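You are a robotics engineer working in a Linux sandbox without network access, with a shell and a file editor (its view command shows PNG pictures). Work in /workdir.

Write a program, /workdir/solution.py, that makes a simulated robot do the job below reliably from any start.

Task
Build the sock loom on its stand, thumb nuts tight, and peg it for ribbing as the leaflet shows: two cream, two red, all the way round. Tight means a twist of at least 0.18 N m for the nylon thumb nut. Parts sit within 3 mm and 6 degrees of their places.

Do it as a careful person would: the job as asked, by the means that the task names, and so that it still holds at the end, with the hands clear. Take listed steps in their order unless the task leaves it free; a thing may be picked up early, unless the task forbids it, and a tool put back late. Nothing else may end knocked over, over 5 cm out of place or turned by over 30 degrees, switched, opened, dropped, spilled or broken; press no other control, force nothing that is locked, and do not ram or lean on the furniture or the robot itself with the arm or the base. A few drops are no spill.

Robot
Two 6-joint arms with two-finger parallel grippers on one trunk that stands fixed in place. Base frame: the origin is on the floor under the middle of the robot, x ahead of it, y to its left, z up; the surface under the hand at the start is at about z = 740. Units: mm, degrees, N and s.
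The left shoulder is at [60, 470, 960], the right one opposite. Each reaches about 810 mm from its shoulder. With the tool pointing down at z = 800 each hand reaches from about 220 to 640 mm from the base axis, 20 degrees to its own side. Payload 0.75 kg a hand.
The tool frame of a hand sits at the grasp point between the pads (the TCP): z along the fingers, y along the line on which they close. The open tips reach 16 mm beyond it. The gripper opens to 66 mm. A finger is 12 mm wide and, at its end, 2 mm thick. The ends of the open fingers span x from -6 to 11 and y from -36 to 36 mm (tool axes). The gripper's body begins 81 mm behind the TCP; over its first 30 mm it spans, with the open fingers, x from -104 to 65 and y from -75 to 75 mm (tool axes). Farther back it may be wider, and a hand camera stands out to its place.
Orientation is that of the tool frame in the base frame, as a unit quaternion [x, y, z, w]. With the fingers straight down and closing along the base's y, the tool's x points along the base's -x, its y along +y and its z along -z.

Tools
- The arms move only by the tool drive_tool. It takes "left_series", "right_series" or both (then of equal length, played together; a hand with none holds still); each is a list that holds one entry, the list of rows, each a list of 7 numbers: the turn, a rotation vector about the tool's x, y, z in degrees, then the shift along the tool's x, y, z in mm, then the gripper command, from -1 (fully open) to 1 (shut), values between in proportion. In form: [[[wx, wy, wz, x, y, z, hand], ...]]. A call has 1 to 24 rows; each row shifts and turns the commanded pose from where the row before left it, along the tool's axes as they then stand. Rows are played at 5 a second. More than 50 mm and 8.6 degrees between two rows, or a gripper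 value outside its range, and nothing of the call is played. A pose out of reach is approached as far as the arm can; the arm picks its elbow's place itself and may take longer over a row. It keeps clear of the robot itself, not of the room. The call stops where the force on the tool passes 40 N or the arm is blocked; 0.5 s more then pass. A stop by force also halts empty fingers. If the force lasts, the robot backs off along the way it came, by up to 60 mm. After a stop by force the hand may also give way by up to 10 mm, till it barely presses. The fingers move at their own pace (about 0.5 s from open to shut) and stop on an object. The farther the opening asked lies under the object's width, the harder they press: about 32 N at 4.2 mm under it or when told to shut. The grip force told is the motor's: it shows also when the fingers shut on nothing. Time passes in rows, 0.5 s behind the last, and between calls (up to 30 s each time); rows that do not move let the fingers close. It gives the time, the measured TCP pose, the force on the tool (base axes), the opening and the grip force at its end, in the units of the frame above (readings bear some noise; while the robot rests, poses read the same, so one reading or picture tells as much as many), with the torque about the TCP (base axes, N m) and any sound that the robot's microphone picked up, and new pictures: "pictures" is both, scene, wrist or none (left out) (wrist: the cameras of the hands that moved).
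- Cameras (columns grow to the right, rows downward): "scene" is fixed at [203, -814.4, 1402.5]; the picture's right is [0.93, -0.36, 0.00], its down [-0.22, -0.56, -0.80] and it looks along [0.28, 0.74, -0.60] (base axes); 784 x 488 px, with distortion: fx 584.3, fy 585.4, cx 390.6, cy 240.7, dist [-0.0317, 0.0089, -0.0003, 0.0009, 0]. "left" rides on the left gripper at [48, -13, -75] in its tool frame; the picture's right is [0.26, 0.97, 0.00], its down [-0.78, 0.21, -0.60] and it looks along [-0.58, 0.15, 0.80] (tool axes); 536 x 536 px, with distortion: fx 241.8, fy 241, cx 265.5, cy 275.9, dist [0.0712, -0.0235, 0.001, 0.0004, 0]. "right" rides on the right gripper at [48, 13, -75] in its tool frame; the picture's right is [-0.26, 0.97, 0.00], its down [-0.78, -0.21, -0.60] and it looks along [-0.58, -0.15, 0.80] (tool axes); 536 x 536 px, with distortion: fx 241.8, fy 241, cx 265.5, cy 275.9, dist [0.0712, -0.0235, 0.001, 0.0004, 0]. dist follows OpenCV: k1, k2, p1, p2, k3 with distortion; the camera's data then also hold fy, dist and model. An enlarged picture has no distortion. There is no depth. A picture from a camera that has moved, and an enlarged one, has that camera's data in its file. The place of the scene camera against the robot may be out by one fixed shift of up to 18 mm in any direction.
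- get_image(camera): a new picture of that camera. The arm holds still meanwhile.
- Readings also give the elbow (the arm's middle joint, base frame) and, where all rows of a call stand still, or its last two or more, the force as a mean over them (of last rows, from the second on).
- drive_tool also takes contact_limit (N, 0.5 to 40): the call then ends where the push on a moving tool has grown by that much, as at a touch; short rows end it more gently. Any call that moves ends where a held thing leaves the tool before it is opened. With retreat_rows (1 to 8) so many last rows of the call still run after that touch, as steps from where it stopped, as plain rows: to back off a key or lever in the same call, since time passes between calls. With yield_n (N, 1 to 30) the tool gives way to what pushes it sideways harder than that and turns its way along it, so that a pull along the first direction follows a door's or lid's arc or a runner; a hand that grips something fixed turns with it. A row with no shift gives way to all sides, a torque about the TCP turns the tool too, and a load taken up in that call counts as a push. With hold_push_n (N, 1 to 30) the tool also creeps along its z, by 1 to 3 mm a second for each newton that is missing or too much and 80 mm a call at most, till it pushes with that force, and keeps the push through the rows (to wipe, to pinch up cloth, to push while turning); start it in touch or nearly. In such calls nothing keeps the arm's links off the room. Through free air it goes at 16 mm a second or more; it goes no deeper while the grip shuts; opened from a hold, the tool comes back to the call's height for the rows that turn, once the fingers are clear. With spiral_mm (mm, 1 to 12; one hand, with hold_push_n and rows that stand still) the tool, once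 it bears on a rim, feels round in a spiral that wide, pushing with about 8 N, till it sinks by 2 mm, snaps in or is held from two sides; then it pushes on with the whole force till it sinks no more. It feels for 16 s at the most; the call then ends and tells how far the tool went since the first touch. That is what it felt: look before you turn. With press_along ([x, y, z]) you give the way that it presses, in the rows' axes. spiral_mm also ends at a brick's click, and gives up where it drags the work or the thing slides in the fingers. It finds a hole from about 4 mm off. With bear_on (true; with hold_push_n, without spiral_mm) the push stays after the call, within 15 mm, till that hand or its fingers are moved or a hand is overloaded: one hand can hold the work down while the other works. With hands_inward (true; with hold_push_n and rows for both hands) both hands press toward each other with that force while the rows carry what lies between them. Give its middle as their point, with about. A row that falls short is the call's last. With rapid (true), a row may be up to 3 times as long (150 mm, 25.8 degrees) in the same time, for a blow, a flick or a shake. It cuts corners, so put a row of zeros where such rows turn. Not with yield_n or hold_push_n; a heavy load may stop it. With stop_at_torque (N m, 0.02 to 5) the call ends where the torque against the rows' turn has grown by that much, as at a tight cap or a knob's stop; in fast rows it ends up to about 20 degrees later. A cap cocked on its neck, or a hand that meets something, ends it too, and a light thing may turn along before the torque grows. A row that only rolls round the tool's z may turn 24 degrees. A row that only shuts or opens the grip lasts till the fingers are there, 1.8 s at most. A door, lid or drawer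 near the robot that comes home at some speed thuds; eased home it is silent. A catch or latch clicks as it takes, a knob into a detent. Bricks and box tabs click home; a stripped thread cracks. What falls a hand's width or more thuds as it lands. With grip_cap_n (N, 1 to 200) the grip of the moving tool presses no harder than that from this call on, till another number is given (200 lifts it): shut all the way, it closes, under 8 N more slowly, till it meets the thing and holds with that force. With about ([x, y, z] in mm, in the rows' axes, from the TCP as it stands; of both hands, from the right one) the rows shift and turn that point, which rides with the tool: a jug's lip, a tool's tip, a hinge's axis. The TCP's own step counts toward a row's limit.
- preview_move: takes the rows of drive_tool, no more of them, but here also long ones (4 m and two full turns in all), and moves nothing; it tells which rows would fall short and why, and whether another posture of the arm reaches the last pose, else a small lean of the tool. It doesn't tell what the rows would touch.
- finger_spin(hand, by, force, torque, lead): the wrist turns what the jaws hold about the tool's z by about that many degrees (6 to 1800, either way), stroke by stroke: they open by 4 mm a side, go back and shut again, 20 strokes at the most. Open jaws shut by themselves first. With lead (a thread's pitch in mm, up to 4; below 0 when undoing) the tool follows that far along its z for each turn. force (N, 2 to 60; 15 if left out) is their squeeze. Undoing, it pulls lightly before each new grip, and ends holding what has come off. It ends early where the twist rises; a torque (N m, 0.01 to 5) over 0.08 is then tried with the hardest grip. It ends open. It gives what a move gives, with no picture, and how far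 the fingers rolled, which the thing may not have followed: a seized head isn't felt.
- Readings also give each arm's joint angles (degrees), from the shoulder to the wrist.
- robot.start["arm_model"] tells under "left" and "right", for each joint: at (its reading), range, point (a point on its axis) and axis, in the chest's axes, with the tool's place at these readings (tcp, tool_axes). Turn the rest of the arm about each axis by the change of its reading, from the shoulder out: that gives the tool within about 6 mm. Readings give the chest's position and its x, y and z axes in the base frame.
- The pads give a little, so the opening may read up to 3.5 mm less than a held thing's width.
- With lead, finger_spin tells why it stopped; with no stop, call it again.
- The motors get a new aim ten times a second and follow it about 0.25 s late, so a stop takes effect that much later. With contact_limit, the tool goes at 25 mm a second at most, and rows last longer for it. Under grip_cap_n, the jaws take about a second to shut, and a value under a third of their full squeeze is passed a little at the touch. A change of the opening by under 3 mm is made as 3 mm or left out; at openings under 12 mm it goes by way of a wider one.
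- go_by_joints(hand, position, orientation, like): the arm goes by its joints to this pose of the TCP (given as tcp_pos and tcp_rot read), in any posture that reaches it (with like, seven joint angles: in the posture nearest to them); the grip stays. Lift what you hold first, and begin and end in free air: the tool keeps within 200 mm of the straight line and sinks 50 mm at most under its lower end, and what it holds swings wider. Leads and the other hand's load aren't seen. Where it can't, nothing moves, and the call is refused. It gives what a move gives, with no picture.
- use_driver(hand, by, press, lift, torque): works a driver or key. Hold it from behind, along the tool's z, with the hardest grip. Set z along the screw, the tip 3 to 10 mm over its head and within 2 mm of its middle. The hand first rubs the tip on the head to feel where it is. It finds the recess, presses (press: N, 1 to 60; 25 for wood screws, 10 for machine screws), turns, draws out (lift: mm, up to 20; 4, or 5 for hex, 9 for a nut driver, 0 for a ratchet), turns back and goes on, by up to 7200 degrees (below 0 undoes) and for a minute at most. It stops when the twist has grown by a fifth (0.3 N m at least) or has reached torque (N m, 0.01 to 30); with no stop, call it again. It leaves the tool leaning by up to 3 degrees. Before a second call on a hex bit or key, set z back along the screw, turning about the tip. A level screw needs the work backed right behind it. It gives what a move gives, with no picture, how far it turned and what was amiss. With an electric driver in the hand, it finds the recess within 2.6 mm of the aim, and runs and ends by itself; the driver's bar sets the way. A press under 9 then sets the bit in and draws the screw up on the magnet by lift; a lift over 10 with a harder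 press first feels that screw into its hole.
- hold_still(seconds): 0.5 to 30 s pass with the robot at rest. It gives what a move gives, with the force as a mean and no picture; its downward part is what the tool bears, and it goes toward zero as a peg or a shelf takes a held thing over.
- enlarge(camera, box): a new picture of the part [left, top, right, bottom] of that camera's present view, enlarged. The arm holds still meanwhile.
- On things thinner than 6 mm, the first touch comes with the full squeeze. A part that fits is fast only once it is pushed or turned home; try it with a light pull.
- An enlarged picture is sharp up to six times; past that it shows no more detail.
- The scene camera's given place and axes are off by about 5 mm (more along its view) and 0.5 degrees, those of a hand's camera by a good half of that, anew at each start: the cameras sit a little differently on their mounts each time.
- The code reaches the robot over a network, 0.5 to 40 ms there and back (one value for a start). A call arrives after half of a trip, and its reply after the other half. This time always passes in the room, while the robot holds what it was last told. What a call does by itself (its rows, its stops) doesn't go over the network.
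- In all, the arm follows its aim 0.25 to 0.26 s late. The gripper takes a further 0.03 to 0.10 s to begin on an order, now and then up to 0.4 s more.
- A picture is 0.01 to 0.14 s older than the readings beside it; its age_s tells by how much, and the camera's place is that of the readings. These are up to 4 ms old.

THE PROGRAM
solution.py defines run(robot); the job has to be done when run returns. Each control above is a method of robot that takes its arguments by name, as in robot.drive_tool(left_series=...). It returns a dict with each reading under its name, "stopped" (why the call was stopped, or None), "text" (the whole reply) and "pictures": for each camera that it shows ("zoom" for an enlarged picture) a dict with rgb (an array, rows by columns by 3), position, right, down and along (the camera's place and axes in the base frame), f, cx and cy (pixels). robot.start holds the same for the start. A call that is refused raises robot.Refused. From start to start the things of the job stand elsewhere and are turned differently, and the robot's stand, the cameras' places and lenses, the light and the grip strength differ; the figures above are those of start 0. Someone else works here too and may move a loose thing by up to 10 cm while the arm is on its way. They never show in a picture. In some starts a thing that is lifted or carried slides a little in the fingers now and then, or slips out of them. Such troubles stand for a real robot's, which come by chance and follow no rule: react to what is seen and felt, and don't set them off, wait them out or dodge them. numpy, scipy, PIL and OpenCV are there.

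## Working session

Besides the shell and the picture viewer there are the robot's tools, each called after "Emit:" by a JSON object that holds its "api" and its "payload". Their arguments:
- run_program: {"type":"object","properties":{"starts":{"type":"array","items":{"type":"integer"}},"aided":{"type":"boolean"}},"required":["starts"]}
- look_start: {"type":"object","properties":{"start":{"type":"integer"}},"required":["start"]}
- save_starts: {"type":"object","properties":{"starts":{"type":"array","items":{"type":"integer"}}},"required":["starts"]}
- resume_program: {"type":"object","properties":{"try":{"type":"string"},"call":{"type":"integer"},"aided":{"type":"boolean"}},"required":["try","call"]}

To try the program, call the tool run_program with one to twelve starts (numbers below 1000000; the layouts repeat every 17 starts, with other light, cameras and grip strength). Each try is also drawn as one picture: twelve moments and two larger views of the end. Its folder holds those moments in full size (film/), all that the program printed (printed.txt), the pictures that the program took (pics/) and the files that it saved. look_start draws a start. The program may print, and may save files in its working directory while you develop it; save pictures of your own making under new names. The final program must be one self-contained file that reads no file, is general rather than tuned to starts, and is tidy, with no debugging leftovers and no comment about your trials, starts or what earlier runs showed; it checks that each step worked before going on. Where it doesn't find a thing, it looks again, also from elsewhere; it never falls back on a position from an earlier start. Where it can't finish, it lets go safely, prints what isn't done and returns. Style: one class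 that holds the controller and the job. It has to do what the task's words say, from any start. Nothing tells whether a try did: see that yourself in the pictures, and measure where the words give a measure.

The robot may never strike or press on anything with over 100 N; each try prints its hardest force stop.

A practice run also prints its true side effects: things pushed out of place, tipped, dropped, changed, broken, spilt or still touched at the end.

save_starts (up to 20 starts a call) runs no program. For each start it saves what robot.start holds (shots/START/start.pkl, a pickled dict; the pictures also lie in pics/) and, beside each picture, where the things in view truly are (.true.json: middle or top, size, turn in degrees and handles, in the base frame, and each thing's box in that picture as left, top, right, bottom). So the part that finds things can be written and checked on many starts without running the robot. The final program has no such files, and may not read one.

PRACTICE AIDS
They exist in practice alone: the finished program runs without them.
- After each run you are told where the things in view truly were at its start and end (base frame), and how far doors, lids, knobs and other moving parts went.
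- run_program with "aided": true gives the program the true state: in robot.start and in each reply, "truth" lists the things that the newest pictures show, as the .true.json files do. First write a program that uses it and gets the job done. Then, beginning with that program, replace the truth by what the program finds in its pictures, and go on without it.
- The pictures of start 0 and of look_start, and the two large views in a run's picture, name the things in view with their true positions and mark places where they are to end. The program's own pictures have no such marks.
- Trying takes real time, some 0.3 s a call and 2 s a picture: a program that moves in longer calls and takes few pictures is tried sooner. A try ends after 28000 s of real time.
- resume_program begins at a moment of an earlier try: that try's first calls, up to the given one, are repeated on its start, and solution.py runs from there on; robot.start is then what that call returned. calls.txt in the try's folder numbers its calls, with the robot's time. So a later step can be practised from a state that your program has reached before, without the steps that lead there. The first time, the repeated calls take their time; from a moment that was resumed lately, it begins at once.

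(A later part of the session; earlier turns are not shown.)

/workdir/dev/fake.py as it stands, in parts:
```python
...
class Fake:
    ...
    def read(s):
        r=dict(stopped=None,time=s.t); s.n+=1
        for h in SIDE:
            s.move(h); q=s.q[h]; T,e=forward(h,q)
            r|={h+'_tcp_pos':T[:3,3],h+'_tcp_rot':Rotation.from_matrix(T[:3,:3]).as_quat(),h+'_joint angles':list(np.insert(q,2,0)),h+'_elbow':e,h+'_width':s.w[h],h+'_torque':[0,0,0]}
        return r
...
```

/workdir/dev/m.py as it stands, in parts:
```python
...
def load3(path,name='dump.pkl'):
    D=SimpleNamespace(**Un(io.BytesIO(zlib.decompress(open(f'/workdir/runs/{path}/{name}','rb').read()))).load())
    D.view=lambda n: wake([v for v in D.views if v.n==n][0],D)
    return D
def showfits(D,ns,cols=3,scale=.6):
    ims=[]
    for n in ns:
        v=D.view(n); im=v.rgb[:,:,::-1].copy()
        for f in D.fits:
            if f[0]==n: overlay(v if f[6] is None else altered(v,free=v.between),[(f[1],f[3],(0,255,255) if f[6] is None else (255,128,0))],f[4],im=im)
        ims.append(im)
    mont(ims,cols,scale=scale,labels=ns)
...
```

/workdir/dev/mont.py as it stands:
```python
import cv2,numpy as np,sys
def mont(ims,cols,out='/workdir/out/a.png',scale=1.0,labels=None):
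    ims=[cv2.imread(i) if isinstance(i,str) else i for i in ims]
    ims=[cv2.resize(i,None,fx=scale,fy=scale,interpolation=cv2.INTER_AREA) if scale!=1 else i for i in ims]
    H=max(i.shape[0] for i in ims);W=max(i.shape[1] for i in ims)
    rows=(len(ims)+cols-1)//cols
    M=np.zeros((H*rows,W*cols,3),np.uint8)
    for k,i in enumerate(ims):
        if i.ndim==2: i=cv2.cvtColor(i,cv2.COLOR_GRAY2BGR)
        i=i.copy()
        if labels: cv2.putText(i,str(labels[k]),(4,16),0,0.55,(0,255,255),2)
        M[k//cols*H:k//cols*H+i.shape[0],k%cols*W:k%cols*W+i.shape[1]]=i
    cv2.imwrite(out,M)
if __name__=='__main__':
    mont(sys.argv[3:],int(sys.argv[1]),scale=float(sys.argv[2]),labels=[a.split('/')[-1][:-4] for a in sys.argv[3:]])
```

Emit:
{"api": "run_program", "payload": {"starts": [68,69,70,72,73,74,75,76,77,78,79,80]}}

```text
start 68: the program ran to its end; ended at 2356 s after 1481 calls; force stops 0; side effects: none; picture: runs/028_start68/film.png
truly, at the start (base frame, mm): loom cross bar middle [337.0, 250.0, 768.0], turned 179.0 degrees; loom cross bar middle [539.0, 195.0, 768.0], turned -26.0 degrees; loom rail middle [565.0, -305.0, 759.0], turned -90.0 degrees; loom rail middle [625.0, -305.0, 759.0], turned -90.0 degrees; knit peg middle [419.0, -282.0, 775.0], turned -128.0 degrees; knit peg middle [524.0, -344.0, 775.0], turned 154.0 degrees; purl peg middle [674.0, -375.0, 775.0], turned 180.0 degrees; purl peg middle [459.0, -442.0, 775.0], turned 81.0 degrees; knit peg middle [520.0, -191.0, 775.0], turned -63.0 degrees; knit peg middle [520.0, -452.0, 775.0], turned 54.0 degrees; purl peg middle [525.0, -397.0, 775.0], turned -128.0 degrees; purl peg middle [564.0, -448.0, 775.0], turned 131.0 degrees; knit peg middle [529.0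, -268.0, 775.0], turned -111.0 degrees; knit peg middle [660.0, -176.0, 775.0], turned 178.0 degrees; purl peg middle [520.0, -305.0, 775.0], turned -61.0 degrees; purl peg middle [673.0, -211.0, 775.0], turned 171.0 degrees
truly, at the end (base frame, mm): loom cross bar middle [483.0, 37.0, 786.0], turned 87.0 degrees; loom cross bar middle [477.0, -103.0, 786.0], turned -93.0 degrees; loom rail middle [444.0, -32.0, 787.0], turned 87.0 degrees; loom rail middle [516.0, -35.0, 787.0], turned -92.0 degrees; knit peg middle [489.0, -92.0, 808.0], turned -119.0 degrees; knit peg middle [445.0, -19.0, 809.0], turned -178.0 degrees; purl peg middle [494.0, 24.0, 808.0], turned -142.0 degrees; purl peg middle [443.0, -44.0, 809.0], turned 150.0 degrees; knit peg middle [516.0, -23.0, 809.0], turned -44.0 degrees; knit peg middle [465.0, -91.0, 808.0], turned 53.0 degrees; purl peg middle [514.0, -71.0, 809.0], turned -81.0 degrees; knit peg middle [517.0, 1.0, 809.0], turned -52.0 degrees; knit peg middle [445.0, 5.0, 809.0], turned -124.0 degrees; purl peg middle [515.0, -48.0, 809.0], turned -13.0 degrees; purl peg middle [442.0, -67.0, 809.0], turned -103.0 degrees; nylon thumb nut middle [512.0, -111.0, 805.0], turned -169.0 degrees
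Trouble: stopped in row 7 (right hand): the held thing left the tool; the commanded pose is now the measured one
Trouble: the thumb nut is not where it was
The loom is built and pegged.

start 69: the program ran to its end; ended at 2159 s after 1335 calls; force stops 0; side effects: none; picture: runs/028_start69/film.png
truly, at the start (base frame, mm): loom cross bar middle [450.0, 260.0, 768.0], turned -90.0 degrees; loom cross bar middle [367.0, 360.0, 768.0], turned 90.0 degrees; loom rail middle [515.0, -205.0, 759.0], turned -90.0 degrees; loom rail middle [575.0, -205.0, 759.0], turned -90.0 degrees; knit peg middle [396.0, -115.0, 781.0], turned -90.0 degrees; knit peg middle [366.0, -294.0, 775.0], turned 161.0 degrees; purl peg middle [610.0, -251.0, 775.0], turned 56.0 degrees; knit peg middle [386.0, -390.0, 766.0], turned 79.0 degrees; knit peg middle [619.0, -292.0, 775.0], turned -121.0 degrees; purl peg middle [382.0, -338.0, 775.0], turned -123.0 degrees; knit peg middle [465.0, -181.0, 775.0], turned 76.0 degrees; knit peg middle [463.0, -231.0, 775.0], turned -19.0 degrees; purl peg middle [467.0, -136.0, 775.0], turned 148.0 degrees; purl peg middle [367.0, -252.0, 775.0], turned -90.0 degrees; nylon thumb nut middle [348.0, 469.0, 757.0], turned 171.0 degrees; nylon thumb nut middle [472.0, 434.0, 757.0], turned -35.0 degrees
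truly, at the end (base frame, mm): loom cross bar middle [433.0, -1.0, 786.0], turned -90.0 degrees; loom cross bar middle [433.0, 139.0, 786.0], turned 90.0 degrees; loom rail middle [470.0, 69.0, 787.0], turned -90.0 degrees; loom rail middle [397.0, 68.0, 787.0], turned -90.0 degrees; knit peg middle [470.0, 81.0, 809.0], turned -70.0 degrees; knit peg middle [470.0, 105.0, 809.0], turned 171.0 degrees; knit peg middle [397.0, 104.0, 809.0], turned -70.0 degrees; knit peg middle [421.0, 12.0, 808.0], turned -121.0 degrees; purl peg middle [397.0, 32.0, 809.0], turned -6.0 degrees; purl peg middle [398.0, 57.0, 809.0], turned -74.0 degrees; knit peg middle [398.0, 81.0, 809.0], turned 98.0 degrees; purl peg middle [469.0, 57.0, 809.0], turned 177.0 degrees; purl peg middle [421.0, 127.0, 808.0], turned 60.0 degrees; nylon thumb nut middle [469.0, 145.0, 805.0], turned 131.0 degrees; nylon thumb nut middle [397.0, -7.0, 805.0], turned -72.0 degrees; nylon thumb nut middle [397.0, 145.0, 805.0], turned 126.0 degrees
The loom is built and pegged.

start 70: the program ran to its end; ended at 2528 s after 1571 calls; force stops 0; side effects: none; picture: runs/028_start70/film.png
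truly, at the start (base frame, mm): loom cross bar middle [427.0, 216.0, 768.0], turned -83.0 degrees; loom cross bar middle [500.0, 295.0, 768.0], turned -90.0 degrees; loom rail middle [565.0, -255.0, 759.0], turned -90.0 degrees; loom rail middle [542.0, -425.0, 759.0], turned -5.0 degrees; knit peg middle [610.0, -162.0, 775.0], turned 84.0 degrees; knit peg middle [616.0, -267.0, 775.0], turned 67.0 degrees; purl peg middle [519.0, -161.0, 775.0], turned -171.0 degrees; purl peg middle [516.0, -201.0, 775.0], turned 65.0 degrees; knit peg middle [645.0, -297.0, 775.0], turned -15.0 degrees; knit peg middle [685.0, -252.0, 766.0], turned 35.0 degrees; purl peg middle [492.0, -134.0, 775.0], turned -87.0 degrees; purl peg middle [526.0, -238.0, 775.0], turned -159.0 degrees; knit peg middle [622.0, -345.0, 775.0], turned 18.0 degrees; knit peg middle [636.0, -208.0, 775.0], turned -112.0 degrees; purl peg middle [641.0, -152.0, 775.0], turned -36.0 degrees; purl peg middle [447.0, -135.0, 775.0], turned -151.0 degrees
truly, at the end (base frame, mm): loom cross bar middle [484.0, -55.0, 786.0], turned -91.0 degrees; loom cross bar middle [485.0, 84.0, 786.0], turned 90.0 degrees; loom rail middle [449.0, 15.0, 787.0], turned -91.0 degrees; loom rail middle [521.0, 15.0, 787.0], turned 90.0 degrees; knit peg middle [521.0, 50.0, 809.0], turned -34.0 degrees; knit peg middle [521.0, 27.0, 809.0], turned 97.0 degrees; purl peg middle [473.0, 72.0, 808.0], turned 120.0 degrees; purl peg middle [521.0, 3.0, 809.0], turned 105.0 degrees; knit peg middle [473.0, -43.0, 808.0], turned -16.0 degrees; knit peg middle [450.0, 51.0, 809.0], turned 94.0 degrees; purl peg middle [449.0, 3.0, 809.0], turned -59.0 degrees; purl peg middle [449.0, -21.0, 809.0], turned -129.0 degrees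; knit peg middle [497.0, -43.0, 808.0], turned 48.0 degrees; knit peg middle [449.0, 27.0, 809.0], turned -84.0 degrees; purl peg middle [497.0, 72.0, 808.0], turned -24.0 degrees; purl peg middle [520.0, -21.0, 809.0], turned -122.0 degrees
Trouble: the thumb nut is not where it was
Trouble: a pose is out of reach
The loom is built and pegged.

start 72: the program ran to its end; ended at 2464 s after 1535 calls; force stops 0; side effects: none; picture: runs/028_start72/film.png
truly, at the start (base frame, mm): loom cross bar middle [550.0, 236.0, 768.0], turned 84.0 degrees; loom cross bar middle [370.0, 243.0, 768.0], turned -86.0 degrees; loom rail middle [515.0, -205.0, 759.0], turned -90.0 degrees; loom rail middle [575.0, -205.0, 759.0], turned -90.0 degrees; knit peg middle [355.0, -74.0, 755.0], turned -136.0 degrees; knit peg middle [475.0, -182.0, 775.0], turned -13.0 degrees; purl peg middle [484.0, -349.0, 775.0], turned -12.0 degrees; purl peg middle [368.0, -138.0, 775.0], turned 32.0 degrees; knit peg middle [609.0, -120.0, 775.0], turned 124.0 degrees; knit peg middle [478.0, -258.0, 775.0], turned 170.0 degrees; purl peg middle [435.0, -341.0, 775.0], turned -123.0 degrees; purl peg middle [411.0, -378.0, 775.0], turned -165.0 degrees; knit peg middle [618.0, -228.0, 775.0], turned -99.0 degrees; knit peg middle [376.0, -359.0, 775.0], turned 55.0 degrees; purl peg middle [466.0, -132.0, 775.0], turned -49.0 degrees; purl peg middle [480.0, -313.0, 775.0], turned -125.0 degrees
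truly, at the end (base frame, mm): loom cross bar middle [433.0, 136.0, 786.0], turned 88.0 degrees; loom cross bar middle [430.0, -3.0, 786.0], turned -92.0 degrees; loom rail middle [468.0, 65.0, 787.0], turned -91.0 degrees; loom rail middle [396.0, 67.0, 787.0], turned -91.0 degrees; knit peg middle [396.0, 102.0, 809.0], turned -66.0 degrees; knit peg middle [396.0, 78.0, 809.0], turned 14.0 degrees; purl peg middle [467.0, 29.0, 809.0], turned 38.0 degrees; knit peg middle [418.0, 9.0, 808.0], turned 159.0 degrees; purl peg middle [421.0, 124.0, 808.0], turned 116.0 degrees; purl peg middle [395.0, 31.0, 809.0], turned -74.0 degrees; knit peg middle [443.0, 8.0, 808.0], turned -74.0 degrees; purl peg middle [468.0, 53.0, 809.0], turned -21.0 degrees; purl peg middle [396.0, 55.0, 809.0], turned -78.0 degrees; nylon thumb nut middle [394.0, -8.0, 805.0], turned 114.0 degrees; nylon thumb nut middle [466.0, -11.0, 805.0], turned 176.0 degrees; nylon thumb nut middle [398.0, 143.0, 805.0], turned 142.0 degrees
Trouble: the fingers missed the thumb nut
Trouble: no peg is to be seen
The loom is built and pegged.

start 73: the program ran to its end; ended at 2042 s after 1281 calls; force stops 0; side effects: none; picture: runs/028_start73/film.png
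truly, at the start (base frame, mm): loom cross bar middle [453.0, 195.0, 768.0], turned -102.0 degrees; loom cross bar middle [571.0, 333.0, 768.0], turned -57.0 degrees; loom rail middle [515.0, -255.0, 759.0], turned -90.0 degrees; loom rail middle [575.0, -255.0, 759.0], turned -90.0 degrees; knit peg middle [657.0, -283.0, 746.0], turned 90.0 degrees; knit peg middle [369.0, -146.0, 775.0], turned -176.0 degrees; purl peg middle [611.0, -227.0, 775.0], turned 53.0 degrees; purl peg middle [614.0, -321.0, 775.0], turned 117.0 degrees; knit peg middle [367.0, -189.0, 775.0], turned -71.0 degrees; knit peg middle [475.0, -329.0, 775.0], turned -47.0 degrees; purl peg middle [472.0, -173.0, 775.0], turned -62.0 degrees; purl peg middle [424.0, -403.0, 775.0], turned 99.0 degrees; knit peg middle [421.0, -444.0, 766.0], turned 76.0 degrees; knit peg middle [441.0, -132.0, 775.0], turned -15.0 degrees; purl peg middle [407.0, -129.0, 775.0], turned 169.0 degrees; purl peg middle [366.0, -273.0, 775.0], turned 65.0 degrees
truly, at the end (base frame, mm): loom cross bar middle [436.0, 86.0, 786.0], turned 87.0 degrees; loom cross bar middle [430.0, -54.0, 786.0], turned -93.0 degrees; loom rail middle [469.0, 15.0, 787.0], turned 88.0 degrees; loom rail middle [398.0, 17.0, 787.0], turned -93.0 degrees; knit peg middle [399.0, 53.0, 809.0], turned 46.0 degrees; knit peg middle [470.0, 51.0, 809.0], turned 172.0 degrees; purl peg middle [468.0, -20.0, 809.0], turned 100.0 degrees; purl peg middle [448.0, 74.0, 808.0], turned 145.0 degrees; knit peg middle [419.0, -41.0, 808.0], turned -114.0 degrees; knit peg middle [443.0, -42.0, 808.0], turned -20.0 degrees; purl peg middle [424.0, 74.0, 808.0], turned -74.0 degrees; purl peg middle [469.0, 3.0, 809.0], turned 157.0 degrees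; knit peg middle [398.0, 29.0, 809.0], turned 133.0 degrees; knit peg middle [470.0, 28.0, 809.0], turned 32.0 degrees; purl peg middle [396.0, -19.0, 809.0], turned 46.0 degrees; purl peg middle [398.0, 6.0, 809.0], turned 103.0 degrees
The loom is built and pegged.

start 74: the simulator could not run this start; take another

start 75: the program ran to its end; ended at 1448 s after 948 calls; force stops 2, the hardest at 42 N; side effects: none; picture: runs/028_start75/film.png
truly, at the start (base frame, mm): loom cross bar middle [313.0, 362.0, 768.0], turned -1.0 degrees; loom cross bar middle [481.0, 363.0, 768.0], turned -81.0 degrees; loom rail middle [523.0, -193.0, 759.0], turned 92.0 degrees; loom rail middle [575.0, -205.0, 759.0], turned -90.0 degrees; knit peg middle [524.0, -341.0, 775.0], turned 62.0 degrees; knit peg middle [366.0, -197.0, 775.0], turned 164.0 degrees; purl peg middle [441.0, -326.0, 775.0], turned -122.0 degrees; purl peg middle [423.0, -368.0, 775.0], turned -56.0 degrees; knit peg middle [396.0, -295.0, 781.0], turned -90.0 degrees; knit peg middle [481.0, -336.0, 775.0], turned 18.0 degrees; purl peg middle [612.0, -166.0, 775.0], turned -68.0 degrees; purl peg middle [484.0, -137.0, 775.0], turned 92.0 degrees; knit peg middle [485.0, -372.0, 775.0], turned -145.0 degrees; knit peg middle [473.0, -285.0, 775.0], turned 130.0 degrees; purl peg middle [480.0, -77.0, 775.0], turned -109.0 degrees; purl peg middle [481.0, -240.0, 775.0], turned -25.0 degrees
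truly, at the end (base frame, mm): loom cross bar middle [345.0, 342.0, 768.0], turned -144.0 degrees; loom cross bar middle [458.0, 426.0, 768.0], turned 36.0 degrees; loom rail middle [422.0, 355.0, 769.0], turned 36.0 degrees; loom rail middle [380.0, 413.0, 769.0], turned 36.0 degrees; knit peg middle [524.0, -341.0, 775.0], turned 62.0 degrees; knit peg middle [366.0, -197.0, 775.0], turned 164.0 degrees; purl peg middle [441.0, -326.0, 775.0], turned -122.0 degrees; purl peg middle [423.0, -368.0, 775.0], turned -56.0 degrees; knit peg middle [396.0, -295.0, 781.0], turned -90.0 degrees; knit peg middle [481.0, -336.0, 775.0], turned 18.0 degrees; purl peg middle [612.0, -166.0, 775.0], turned -68.0 degrees; purl peg middle [484.0, -137.0, 775.0], turned 92.0 degrees; knit peg middle [485.0, -372.0, 775.0], turned -145.0 degrees; knit peg middle [473.0, -285.0, 775.0], turned 130.0 degrees; purl peg middle [480.0, -77.0, 775.0], turned -109.0 degrees; purl peg middle [481.0, -240.0, 775.0], turned -25.0 degrees
Trouble: the loom is not where it was
Trouble: stopped in row 13 (left hand): the force on the tool passed its limit at 40 N (the readings are from after the stop); the commanded pose is now the measured one
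Trouble: the loom is not to be seen
Trouble: a nut is not on its stud
Trouble: stopped in row 3 (left hand): the force on the tool passed its limit at 42 N (the readings are from after the stop); the commanded pose is now the measured one
Trouble: the loom is not to be seen
Trouble: the loom is not where it was
Trouble: the thumb nut is not in its seat
Trouble: the loom is not to be seen
Trouble: no thumb nut can be brought to its seat
CRASH

start 76: the program ran to its end; ended at 2468 s after 1535 calls; force stops 0; side effects: none; picture: runs/028_start76/film.png
truly, at the start (base frame, mm): loom cross bar middle [411.0, 287.0, 768.0], turned -96.0 degrees; loom cross bar middle [450.0, 395.0, 768.0], turned -90.0 degrees; loom rail middle [515.0, -155.0, 759.0], turned -90.0 degrees; loom rail middle [575.0, -155.0, 759.0], turned -90.0 degrees; knit peg middle [612.0, -205.0, 775.0], turned -91.0 degrees; knit peg middle [612.0, -146.0, 775.0], turned -27.0 degrees; purl peg middle [471.0, -120.0, 775.0], turned 106.0 degrees; purl peg middle [371.0, -166.0, 775.0], turned 91.0 degrees; knit peg middle [340.0, -213.0, 755.0], turned 83.0 degrees; knit peg middle [476.0, -213.0, 775.0], turned -25.0 degrees; purl peg middle [456.0, -321.0, 775.0], turned -172.0 degrees; purl peg middle [396.0, -137.0, 781.0], turned -178.0 degrees; knit peg middle [407.0, -27.0, 775.0], turned 101.0 degrees; knit peg middle [381.0, -356.0, 746.0], turned 168.0 degrees; purl peg middle [477.0, -283.0, 775.0], turned -46.0 degrees; purl peg middle [420.0, -286.0, 775.0], turned 157.0 degrees
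truly, at the end (base frame, mm): loom cross bar middle [436.0, 50.0, 786.0], turned -90.0 degrees; loom cross bar middle [436.0, 190.0, 786.0], turned 90.0 degrees; loom rail middle [472.0, 119.0, 787.0], turned -90.0 degrees; loom rail middle [400.0, 119.0, 787.0], turned -90.0 degrees; knit peg middle [424.0, 62.0, 808.0], turned -101.0 degrees; knit peg middle [448.0, 62.0, 808.0], turned -8.0 degrees; purl peg middle [473.0, 83.0, 809.0], turned 126.0 degrees; purl peg middle [400.0, 84.0, 809.0], turned 92.0 degrees; knit peg middle [400.0, 155.0, 809.0], turned 73.0 degrees; purl peg middle [473.0, 107.0, 809.0], turned 78.0 degrees; purl peg middle [448.0, 178.0, 808.0], turned 123.0 degrees; knit peg middle [473.0, 131.0, 809.0], turned 122.0 degrees; knit peg middle [400.0, 132.0, 809.0], turned -19.0 degrees; purl peg middle [400.0, 108.0, 809.0], turned 14.0 degrees; purl peg middle [424.0, 178.0, 808.0], turned -103.0 degrees; nylon thumb nut middle [400.0, 44.0, 805.0], turned 17.0 degrees
Trouble: stopped in row 7 (right hand): the held thing left the tool; the commanded pose is now the measured one
Trouble: the fingers don't get to the peg
The loom is built and pegged.

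start 77: the program ran to its end; ended at 2156 s after 1319 calls; force stops 0; side effects: none; picture: runs/028_start77/film.png
truly, at the start (base frame, mm): loom cross bar middle [542.0, 58.0, 768.0], turned 4.0 degrees; loom cross bar middle [359.0, 260.0, 768.0], turned 82.0 degrees; loom rail middle [457.0, -373.0, 759.0], turned -94.0 degrees; loom rail middle [525.0, -305.0, 759.0], turned -90.0 degrees; knit peg middle [491.0, -195.0, 775.0], turned -30.0 degrees; knit peg middle [316.0, -352.0, 775.0], turned 69.0 degrees; purl peg middle [492.0, -227.0, 775.0], turned -81.0 degrees; purl peg middle [384.0, -359.0, 781.0], turned -90.0 degrees; knit peg middle [407.0, -465.0, 775.0], turned 101.0 degrees; knit peg middle [383.0, -183.0, 775.0], turned -177.0 degrees; purl peg middle [452.0, -214.0, 775.0], turned -89.0 degrees; purl peg middle [323.0, -471.0, 775.0], turned 152.0 degrees; knit peg middle [356.0, -442.0, 775.0], turned 133.0 degrees; knit peg middle [574.0, -362.0, 775.0], turned -80.0 degrees; purl peg middle [416.0, -224.0, 775.0], turned -74.0 degrees; purl peg middle [364.0, -493.0, 766.0], turned -148.0 degrees
truly, at the end (base frame, mm): loom cross bar middle [385.0, -101.0, 786.0], turned -91.0 degrees; loom cross bar middle [386.0, 38.0, 786.0], turned 89.0 degrees; loom rail middle [422.0, -31.0, 787.0], turned -90.0 degrees; loom rail middle [349.0, -30.0, 787.0], turned -91.0 degrees; knit peg middle [350.0, 6.0, 809.0], turned 0.0 degrees; knit peg middle [350.0, -18.0, 809.0], turned 98.0 degrees; purl peg middle [422.0, -43.0, 809.0], turned -31.0 degrees; purl peg middle [397.0, 26.0, 808.0], turned -68.0 degrees; knit peg middle [422.0, -19.0, 809.0], turned 152.0 degrees; knit peg middle [422.0, 5.0,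 809.0], turned -137.0 degrees; purl peg middle [374.0, 27.0, 808.0], turned -100.0 degrees; purl peg middle [421.0, -67.0, 809.0], turned -139.0 degrees; knit peg middle [373.0, -89.0, 808.0], turned 133.0 degrees; knit peg middle [397.0, -89.0, 808.0], turned -40.0 degrees; purl peg middle [349.0, -67.0, 809.0], turned -13.0 degrees; purl peg middle [349.0, -42.0, 809.0], turned -57.0 degrees
Trouble: stopped in row 7 (left hand): the held thing left the tool; the commanded pose is now the measured one
The loom is built and pegged.

start 78: the program ran to its end; ended at 2065 s after 1275 calls; force stops 0; side effects: none; picture: runs/028_start78/film.png
truly, at the start (base frame, mm): loom cross bar middle [450.0, 210.0, 768.0], turned -90.0 degrees; loom cross bar middle [336.0, 290.0, 768.0], turned -97.0 degrees; loom rail middle [515.0, -255.0, 759.0], turned -90.0 degrees; loom rail middle [622.0, -317.0, 759.0], turned -120.0 degrees; knit peg middle [617.0, -127.0, 775.0], turned 92.0 degrees; knit peg middle [475.0, -423.0, 775.0], turned -16.0 degrees; purl peg middle [407.0, -386.0, 775.0], turned -161.0 degrees; purl peg middle [459.0, -149.0, 775.0], turned -81.0 degrees; knit peg middle [380.0, -441.0, 766.0], turned -17.0 degrees; knit peg middle [551.0, -187.0, 775.0], turned -58.0 degrees; purl peg middle [435.0, -201.0, 781.0], turned -179.0 degrees; purl peg middle [479.0, -185.0, 775.0], turned 96.0 degrees; knit peg middle [477.0, -353.0, 775.0], turned -64.0 degrees; knit peg middle [465.0, -241.0, 775.0], turned 167.0 degrees; purl peg middle [561.0, -149.0, 775.0], turned -135.0 degrees; purl peg middle [587.0, -183.0, 775.0], turned 53.0 degrees
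truly, at the end (base frame, mm): loom cross bar middle [434.0, -48.0, 786.0], turned -91.0 degrees; loom cross bar middle [435.0, 92.0, 786.0], turned 89.0 degrees; loom rail middle [398.0, 22.0, 787.0], turned -90.0 degrees; loom rail middle [470.0, 22.0, 787.0], turned -90.0 degrees; knit peg middle [471.0, 58.0, 809.0], turned 141.0 degrees; knit peg middle [422.0, -36.0, 808.0], turned -27.0 degrees; purl peg middle [398.0, -13.0, 809.0], turned -72.0 degrees; purl peg middle [471.0, 10.0, 809.0], turned -52.0 degrees; knit peg middle [399.0, 59.0, 809.0], turned 56.0 degrees; knit peg middle [471.0, 34.0, 809.0], turned -40.0 degrees; purl peg middle [398.0, 10.0, 809.0], turned -147.0 degrees; purl peg middle [422.0, 80.0, 808.0], turned 95.0 degrees; knit peg middle [399.0, 35.0, 809.0], turned -25.0 degrees; knit peg middle [446.0, -36.0, 808.0], turned -173.0 degrees; purl peg middle [446.0, 80.0, 808.0], turned -115.0 degrees; purl peg middle [470.0, -14.0, 809.0], turned 93.0 degrees
The loom is built and pegged.

start 79: the program ran to its end; ended at 2229 s after 1434 calls; force stops 0; side effects: none; picture: runs/028_start79/film.png
truly, at the start (base frame, mm): loom cross bar middle [566.0, 208.0, 768.0], turned -168.0 degrees; loom cross bar middle [430.0, 237.0, 768.0], turned -83.0 degrees; loom rail middle [515.0, -305.0, 759.0], turned -90.0 degrees; loom rail middle [586.0, -199.0, 759.0], turned -107.0 degrees; knit peg middle [343.0, -343.0, 755.0], turned -91.0 degrees; knit peg middle [368.0, -391.0, 775.0], turned 95.0 degrees; purl peg middle [371.0, -469.0, 775.0], turned 47.0 degrees; purl peg middle [342.0, -262.0, 755.0], turned 98.0 degrees; knit peg middle [365.0, -435.0, 775.0], turned -109.0 degrees; knit peg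 middle [476.0, -217.0, 775.0], turned -68.0 degrees; purl peg middle [593.0, -378.0, 775.0], turned -103.0 degrees; purl peg middle [601.0, -333.0, 775.0], turned 75.0 degrees; knit peg middle [462.0, -311.0, 775.0], turned -118.0 degrees; knit peg middle [438.0, -456.0, 775.0], turned 144.0 degrees; purl peg middle [402.0, -177.0, 775.0], turned -107.0 degrees; purl peg middle [472.0, -401.0, 775.0], turned -106.0 degrees
truly, at the end (base frame, mm): loom cross bar middle [432.0, -98.0, 786.0], turned -90.0 degrees; loom cross bar middle [433.0, 42.0, 786.0], turned 89.0 degrees; loom rail middle [396.0, -28.0, 787.0], turned -91.0 degrees; loom rail middle [469.0, -28.0, 787.0], turned -91.0 degrees; knit peg middle [343.0, -343.0, 755.0], turned -91.0 degrees; knit peg middle [420.0, -86.0, 808.0], turned 94.0 degrees; purl peg middle [371.0, -469.0, 775.0], turned 47.0 degrees; purl peg middle [342.0, -262.0, 755.0], turned 98.0 degrees; knit peg middle [396.0, -16.0, 809.0], turned -19.0 degrees; knit peg middle [469.0, -16.0, 809.0], turned -49.0 degrees; purl peg middle [593.0, -378.0, 775.0], turned -103.0 degrees; purl peg middle [601.0, -333.0, 775.0], turned 75.0 degrees; knit peg middle [469.0, 7.0, 809.0], turned -79.0 degrees; knit peg middle [444.0, -86.0, 808.0], turned -166.0 degrees; purl peg middle [402.0, -177.0, 775.0], turned -107.0 degrees; purl peg middle [472.0, -401.0, 775.0], turned -106.0 degrees
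Trouble: the thumb nut is not where it was
Trouble: no peg is to be seen
Trouble: no peg is to be seen
Trouble: no peg is to be seen
Trouble: the peg is not where it was
Trouble: no peg is to be seen
CRASH

start 80: the program ran to its end; ended at 2142 s after 1375 calls; force stops 0; side effects: none; picture: runs/028_start80/film.png
truly, at the start (base frame, mm): loom cross bar middle [370.0, 208.0, 768.0], turned 58.0 degrees; loom cross bar middle [600.0, 251.0, 768.0], turned 85.0 degrees; loom rail middle [565.0, -305.0, 759.0], turned -90.0 degrees; loom rail middle [621.0, -211.0, 759.0], turned -84.0 degrees; knit peg middle [482.0, -177.0, 775.0], turned 64.0 degrees; knit peg middle [675.0, -336.0, 775.0], turned -170.0 degrees; purl peg middle [504.0, -445.0, 775.0], turned 70.0 degrees; purl peg middle [531.0, -413.0, 775.0], turned -10.0 degrees; knit peg middle [611.0, -376.0, 775.0], turned 3.0 degrees; knit peg middle [435.0, -488.0, 766.0], turned 116.0 degrees; purl peg middle [529.0, -294.0, 775.0], turned -39.0 degrees; purl peg middle [566.0, -442.0, 775.0], turned -8.0 degrees; knit peg middle [471.0, -437.0, 775.0], turned 144.0 degrees; knit peg middle [519.0, -237.0, 775.0], turned 163.0 degrees; purl peg middle [531.0, -200.0, 775.0], turned -160.0 degrees; purl peg middle [416.0, -232.0, 775.0], turned 178.0 degrees
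truly, at the end (base frame, mm): loom cross bar middle [481.0, 37.0, 786.0], turned 88.0 degrees; loom cross bar middle [476.0, -103.0, 786.0], turned -92.0 degrees; loom rail middle [514.0, -36.0, 787.0], turned -92.0 degrees; loom rail middle [443.0, -31.0, 787.0], turned 88.0 degrees; knit peg middle [443.0, -19.0, 809.0], turned 82.0 degrees; purl peg middle [442.0, -44.0, 809.0], turned 138.0 degrees; purl peg middle [469.0, 26.0, 808.0], turned -2.0 degrees; knit peg middle [465.0, -91.0, 808.0], turned 115.0 degrees; knit peg middle [444.0, 5.0, 809.0], turned -128.0 degrees; knit peg middle [489.0, -92.0, 808.0], turned 166.0 degrees; purl peg middle [441.0, -67.0, 809.0], turned 64.0 degrees; nylon thumb nut middle [440.0, -108.0, 805.0], turned -162.0 degrees; nylon thumb nut middle [446.0, 44.0, 805.0], turned 21.0 degrees; peg holder middle [465.0, -305.0, 759.0], turned -90.0 degrees
The loom is built and pegged.
```

```bash
cd /workdir; grep -nE "MOVE|TIGHTEN|TROUBLE|STOCK|SOUND|CONFIRM|STOP|LAST" runs/028_start75/log.txt | cut -c1-200 | head -60
```

```text
8:STOCK n=86 t=107 cpu=1080 .. .. .... ...... ...... stan(431,72,747) 0.3 peg (411,-203,750) 20 rail(571,-202,749) rail(519,-190,749) cros(306,363,749) cros(475,365,749) pegR(477,-75,747) pegR(420,-36
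9:MOVE n=86 t=107 cros(306,363,749) -> seat [430. 142. 765.] left 8.9 tilt 0 0 grip [ 0.  3. 29.]
33:  CONFIRM True
34:MOVE n=110 t=148 cros(475,365,749) -> seat [430.   2. 766.] left 9.9 tilt 15 15 grip [ 0. -1. 30.]
60:  CONFIRM True
61:MOVE n=133 t=183 rail(571,-202,749) -> seat [466.  72. 776.] right 16.8 tilt 30 30 grip [ -0. -24.  17.]
86:  CONFIRM True
87:MOVE n=155 t=221 rail(519,-190,749) -> seat [394.  73. 775.] right 14.1 tilt 15 15 grip [ 0.  6. 19.]
115:  CONFIRM True
116:MOVE n=181 t=267 thum(553,473,747) -> seat [465. 149. 795.] left 8.3 tilt 0 0 grip [ 3.  0. 20.]
142:  CONFIRM True
143:TIGHTEN n=204 t=306 [466. 148. 796.]
170:  CONFIRM True
171:  LAST left 17 16 17 12 12 15 19 39 42 55
172:MOVE n=362 t=560 thum(416,464,747) -> seat [466.  -3. 796.] left 10.1 tilt 15 15 grip [ 1.  0. 21.]
200:TROUBLE the loom is not where it was < measure_loom < sight < lower_into < put < work < work < build
202:TROUBLE stopped in row 13 (left hand): the force on the tool passed its limit at 40 N (the readings are from after the stop); the commanded pose is now the measured one < play < play < follow < sl
203:STOP 385 ion: [-0.1, -0.2, 960.0] | chest axes: [[1.0, 0.0, 0.0002], [0.0, 1.0, 0.0001], [-0.0002, -0.0001, 1.0]] | stops so far: 1, the hardest at 40 N | stopped in row 13 (left hand): the force 
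208:TROUBLE the loom is not to be seen < find_loom < take_stock < take_stock < build < run < <module> < _run_code
227:STOCK n=491 t=728 cpu=57 xx xx T... ...... ...... stan(429,72,747) 0.9 peg (411,-203,749) 14 pegR(478,-238,747) pegR(438,-324,747) pegR(476,-74,747) pegR(421,-367,747) pegR(480,-134,747) pegR(609,
228:MOVE n=491 t=728 thum(602,451,747) -> seat [466.  -4. 795.] left 10.1 tilt 15 15 grip [ 1.  0. 21.]
264:  CONFIRM True
265:TIGHTEN n=521 t=809 [465.  -4. 794.]
269:TROUBLE a nut is not on its stud < watch_nut < tighten < tighten < work < work < build < run
270:  LAST right
289:STOCK n=579 t=873 cpu=59 xx xx T... ...... ...... stan(429,72,747) 0.9 peg (412,-203,749) 13 pegR(438,-324,747) pegR(420,-366,747) pegR(476,-75,747) pegR(480,-134,747) pegR(478,-237,747) pegR(607,
290:MOVE n=579 t=873 thum(359,453,747) -> seat [467.  -4. 795.] left 11.1 tilt 15 15 grip [ 1.  0. 21.]
296:TROUBLE stopped in row 3 (left hand): the force on the tool passed its limit at 42 N (the readings are from after the stop); the commanded pose is now the measured one < play < play < follow < sli
297:STOP 586 tion: [-0.1, -0.0, 960.0] | chest axes: [[1.0, -0.0001, 0.0001], [0.0001, 1.0, 0.0], [-0.0001, 0.0, 1.0]] | stops so far: 2, the hardest at 42 N | stopped in row 3 (left hand): the force 
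302:TROUBLE the loom is not to be seen < find_loom < take_stock < take_stock < build < run < <module> < _run_code
321:STOCK n=691 t=1035 cpu=68 xx xx T... ...... ...... stan(429,72,748) 0.8 peg (412,-203,749) 13 pegR(420,-367,747) pegR(478,-238,747) pegR(438,-324,747) pegR(476,-74,747) pegR(480,-134,747) pegR(608
322:MOVE n=691 t=1035 thum(359,453,747) -> seat [466.  -4. 796.] left 11.1 tilt 15 15 grip [ 1.  0. 21.]
334:TROUBLE the loom is not where it was < measure_loom < sight < take_aim < take_aim < put < work < work
355:STOCK n=760 t=1152 cpu=71 xx xx T... ...... ...... stan(429,72,748) 0.8 peg (412,-202,749) 13 pegR(438,-323,747) pegR(476,-74,747) pegR(420,-366,747) pegR(480,-134,747) pegR(478,-237,747) pegR(608
356:MOVE n=760 t=1152 thum(358,451,747) -> seat [466.  -4. 796.] left 11.1 tilt 15 15 grip [ 1.  0. 21.]
392:TROUBLE the thumb nut is not in its seat < confirm < confirm < work < work < build < run < <module>
397:TROUBLE the loom is not to be seen < find_loom < take_stock < take_stock < build < run < <module> < _run_code
416:STOCK n=895 t=1365 cpu=79 xx xx T... ...... ...... stan(429,72,748) 0.8 peg (411,-203,749) 13 pegR(420,-367,747) pegR(438,-324,747) pegR(478,-238,747) pegR(476,-74,747) pegR(480,-134,747) pegR(608
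417:TROUBLE no thumb nut can be brought to its seat < choose < choose < work < work < build < run < <module>
436:STOCK n=948 t=1448 cpu=89 xx xx T... ...... ...... stan(429,72,748) 0.8 peg (412,-203,750) 12 pegR(438,-324,747) pegR(420,-366,747) pegR(477,-75,747) pegR(480,-135,747) pegR(478,-238,747) pegR(608
437:TROUBLE no thumb nut is to be seen < too often
443:    while moves < MOST_MOVES and self.work():
456:    if s.seen.count(m)>4 or len(s.seen)>10: say('TROUBLE',m,'< too often'); raise RuntimeError('too often')
```

View /workdir/runs/028_start75/film.png

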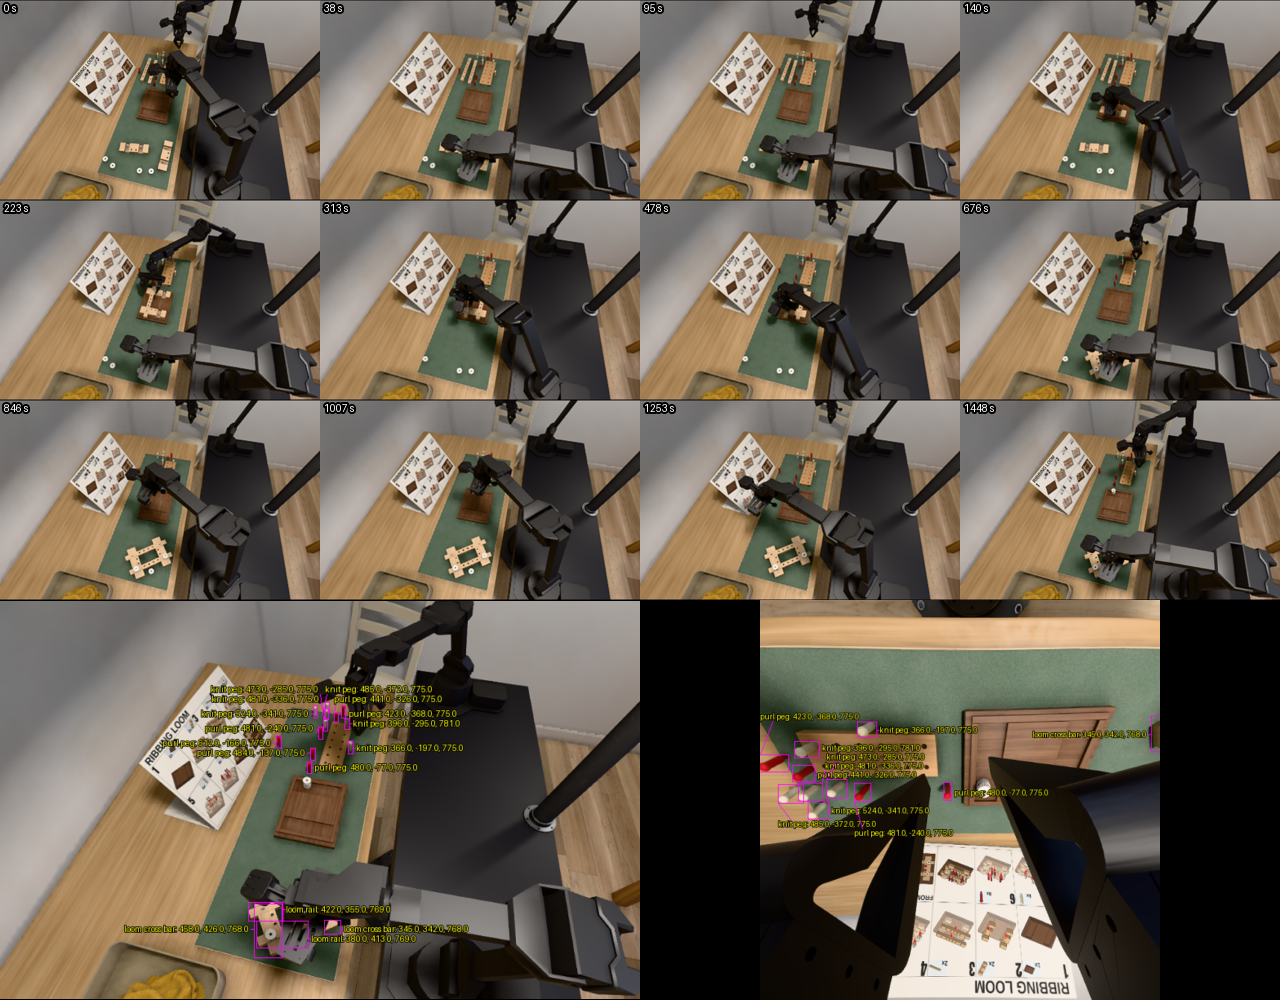

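```bash
cd /workdir; sed -n 172,203p runs/028_start75/log.txt | cut -c1-150; python3 - <<'E'
exec(open('/workdir/dev/m.py').read())
D=load3('028_start75'); ns=[v.n for v in D.views if 372<v.n<386]; print(ns); showfits(D,ns[-4:],2,.9)
E
```

```text
MOVE n=362 t=560 thum(416,464,747) -> seat [466.  -3. 796.] left 10.1 tilt 15 15 grip [ 1.  0. 21.]
  anchor 363 left [-0.   1.3  0.4  0.  -0.  -0. ] None
    fit thumb nut v365 0.92/70 [-0.6  0.   3.8  0.  -0.1 -0. ]
    fit thumb nut v365 0.53/43 [ 0.2  0.1 -0.3 -0.2  0.7  0. ]
  366 slide z=811.0 F [1. 1. 4.] w 34.6 [ 0.7  0.4 -0.9  0.2  0.1  0.1]
  367 slide z=793.9 F [ 0. -0.  4.] w 34.6 [-0.4  0.1 -0.   0.   0.2  0.2]
  368 slide z=770.9 F [ 1. -1.  4.] w 34.6 [-0.5 -0.9 -0.9 -0.2  0.1 -0. ]
  370 slide z=833.6 F [ 1. -1. -6.] w 25.0 [-0.7  0.2  3.2  0.1 -0.4 -0.3]
    fit held thumb nut v372 0.96/80 [-0.5  0.4 -0.1  0.   0.3 -0. ]
    held 1 [-0.5  0.3 -0.1  0.   0.2 -0. ]
    fit loom v372 0.79/355 [ 0.1  0.3  0.2 -0.  -0.6 -0. ]
    aimed 2
  373 slide z=834.3 F [ 1. -0.  3.] w 23.9 [ 0.8  0.4 -0.4  0.3  0.3  0.1]
    fit held thumb nut v374 0.96/76 [ 0.1  0.   0.3 -0.2 -0.   0. ]
    held 2 [-0.   0.1  0.2 -0.2 -0.   0. ]
    fit loom v374 0.84/275 [-0.2 -0.7  0.1 -0.1 -0.1 -0. ]
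  375 slide z=827.0 F [ 13. -16.  -3.] w 23.9 [-1.5  1.5 -4.1  0.6  0.3  0.1]
  376 slide z=829.1 F [  9. -12.  -3.] w 23.9 [-0.6  0.2 -2.   0.2  0.1 -0. ]
  377 slide z=831.9 F [ 1. -1. -4.] w 23.9 [-0.4 -0.1  0.7  0.  -0.   0. ]
  378 slide z=823.4 F [ 6. -9.  7.] w 23.3 [-1.6  1.1  2.3 -0.  -0.2 -0.2]
    fit held thumb nut v380 0.97/76 [-1.8  0.   0.7  0.1 -0.  -0. ]
    held 3 [ 0.   0.1  0.  -0.3  0.2  0.1]
    fit loom v380 0.73/254 [ 0.5 -0.5 -1.8 -0.1 -0.7  0.7]
    off [2.  6.3]
  381 slide z=832.5 F [-10.  15.  -1.] w 23.3 [-0.8  2.6 -1.5  0.4  0.2 -0.2]
    fit held thumb nut v382 0.99/77 [-1.8 -0.   0.6  0.3 -0.5 -0.1]
    held 1 [-1.9 -0.1  0.7  0.4 -0.6 -0.1]
    fit loom v382 0.43/141 [ 0.3  1.   0.1  0.3 -0.2 -0.3]
TROUBLE the loom is not where it was < measure_loom < sight < lower_into < put < work < work < build
  383 slide z=884.8 F [ 1. -2. -8.] w 23.5 [-1.6 -0.4 -7.7  0.2  0.7  0.2]
TROUBLE stopped in row 13 (left hand): the force on the tool passed its limit at 40 N (the readings are from after the stop); the commanded pose is no
STOP 385 ion: [-0.1, -0.2, 960.0] | chest axes: [[1.0, 0.0, 0.0002], [0.0, 1.0, 0.0001], [-0.0002, -0.0001, 1.0]] | stops so far: 1, the hardest at 40
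[374, 380, 382]
```

```bash
cd /workdir; python3 - <<'E'
import re,glob,numpy as np
ok=[];no=[]
for f in sorted(glob.glob('runs/02[2-8]_start*/log.txt')):
    L=open(f).read().split('\n'); nut=False; offs=[]
    for i,l in enumerate(L+['MOVE']):
        if l.startswith(('MOVE','TIGHTEN','TROUBLE','  CONFIRM')):
            if nut and offs:
                for o in offs[:-1]: no.append((o,f[6:8]+'/'+f[14:16],'retry'))
                (ok if l.startswith('  CONFIRM True') else no).append((offs[-1],f[6:8]+'/'+f[14:16],l[:30]))
            nut=l.startswith('MOVE') and 'thum' in l; offs=[]
        q=re.match(r'    off \[(.*)\]',l)
        if q: offs.append([float(a) for a in q[1].split()])
a=np.array([o[0] for o in ok]); print(len(a),np.percentile(a,[0,5,50,95,100],axis=0).T); print(no)
E
for s in 70 72 76 79 68; do echo == $s; grep -nE "TROUBLE|SOUND" runs/028_start$s/log.txt | cut -c1-170; done
```

```text
188 [[0.  0.1 0.4 0.9 1.3]
 [3.2 5.8 6.5 7.4 8.7]]
[([3.5, 9.5], '22/27', 'retry'), ([3.9, 8.3], '22/27', 'retry'), ([4.7, 5.9], '23/34', 'retry'), ([2.0, 4.6], '24/37', 'retry'), ([4.4, 7.5], '24/41', 'retry'), ([1.8, 10.0], '24/41', 'retry'), ([2.4, 10.0], '24/41', 'retry'), ([2.6, 9.4], '24/41', 'retry'), ([4.0, 11.3], '26/67', 'retry'), ([3.3, 9.5], '26/71', 'retry'), ([2.1, 9.2], '28/69', 'retry'), ([3.8, 9.5], '28/69', 'retry'), ([2.0, 6.3], '28/75', 'TROUBLE the loom is not where '), ([1.9, 4.7], '28/75', 'retry'), ([1.6, 3.5], '28/75', 'retry'), ([0.2, 5.7], '28/75', 'TROUBLE the thumb nut is not i'), ([4.7, 9.8], '28/79', 'retry'), ([1.6, 9.3], '28/79', 'retry')]
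== 70
439:TROUBLE the thumb nut is not where it was < approach < work < work < build < run < <module> < _run_code
789:TROUBLE a pose is out of reach < play < play < follow < slide < slide < lower_into < put
== 72
158:TROUBLE the fingers missed the thumb nut < take < work < work < build < run < <module> < _run_code
599:TROUBLE no peg is to be seen < choose < choose < work < work < build < run < <module>
== 76
116:TROUBLE stopped in row 7 (right hand): the held thing left the tool; the commanded pose is now the measured one < play < play < follow < slide < slide < rise < take
464:TROUBLE the fingers don't get to the peg < take < work < work < build < run < <module> < _run_code
== 79
236:TROUBLE the thumb nut is not where it was < approach < work < work < build < run < <module> < _run_code
600:TROUBLE no peg is to be seen < choose < choose < work < work < build < run < <module>
625:TROUBLE no peg is to be seen < choose < choose < work < work < build < run < <module>
650:TROUBLE no peg is to be seen < choose < choose < work < work < build < run < <module>
682:TROUBLE the peg is not where it was < approach < work < work < build < run < <module> < _run_code
707:TROUBLE no peg is to be seen < choose < choose < work < work < build < run < <module>
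732:TROUBLE no peg is to be seen < too often
751:    if s.seen.count(m)>4 or len(s.seen)>10: say('TROUBLE',m,'< too often'); raise RuntimeError('too often')
== 68
116:TROUBLE stopped in row 7 (right hand): the held thing left the tool; the commanded pose is now the measured one < play < play < follow < travel < reach < take_aim < t
315:TROUBLE the thumb nut is not where it was < approach < work < work < build < run < <module> < _run_code
```

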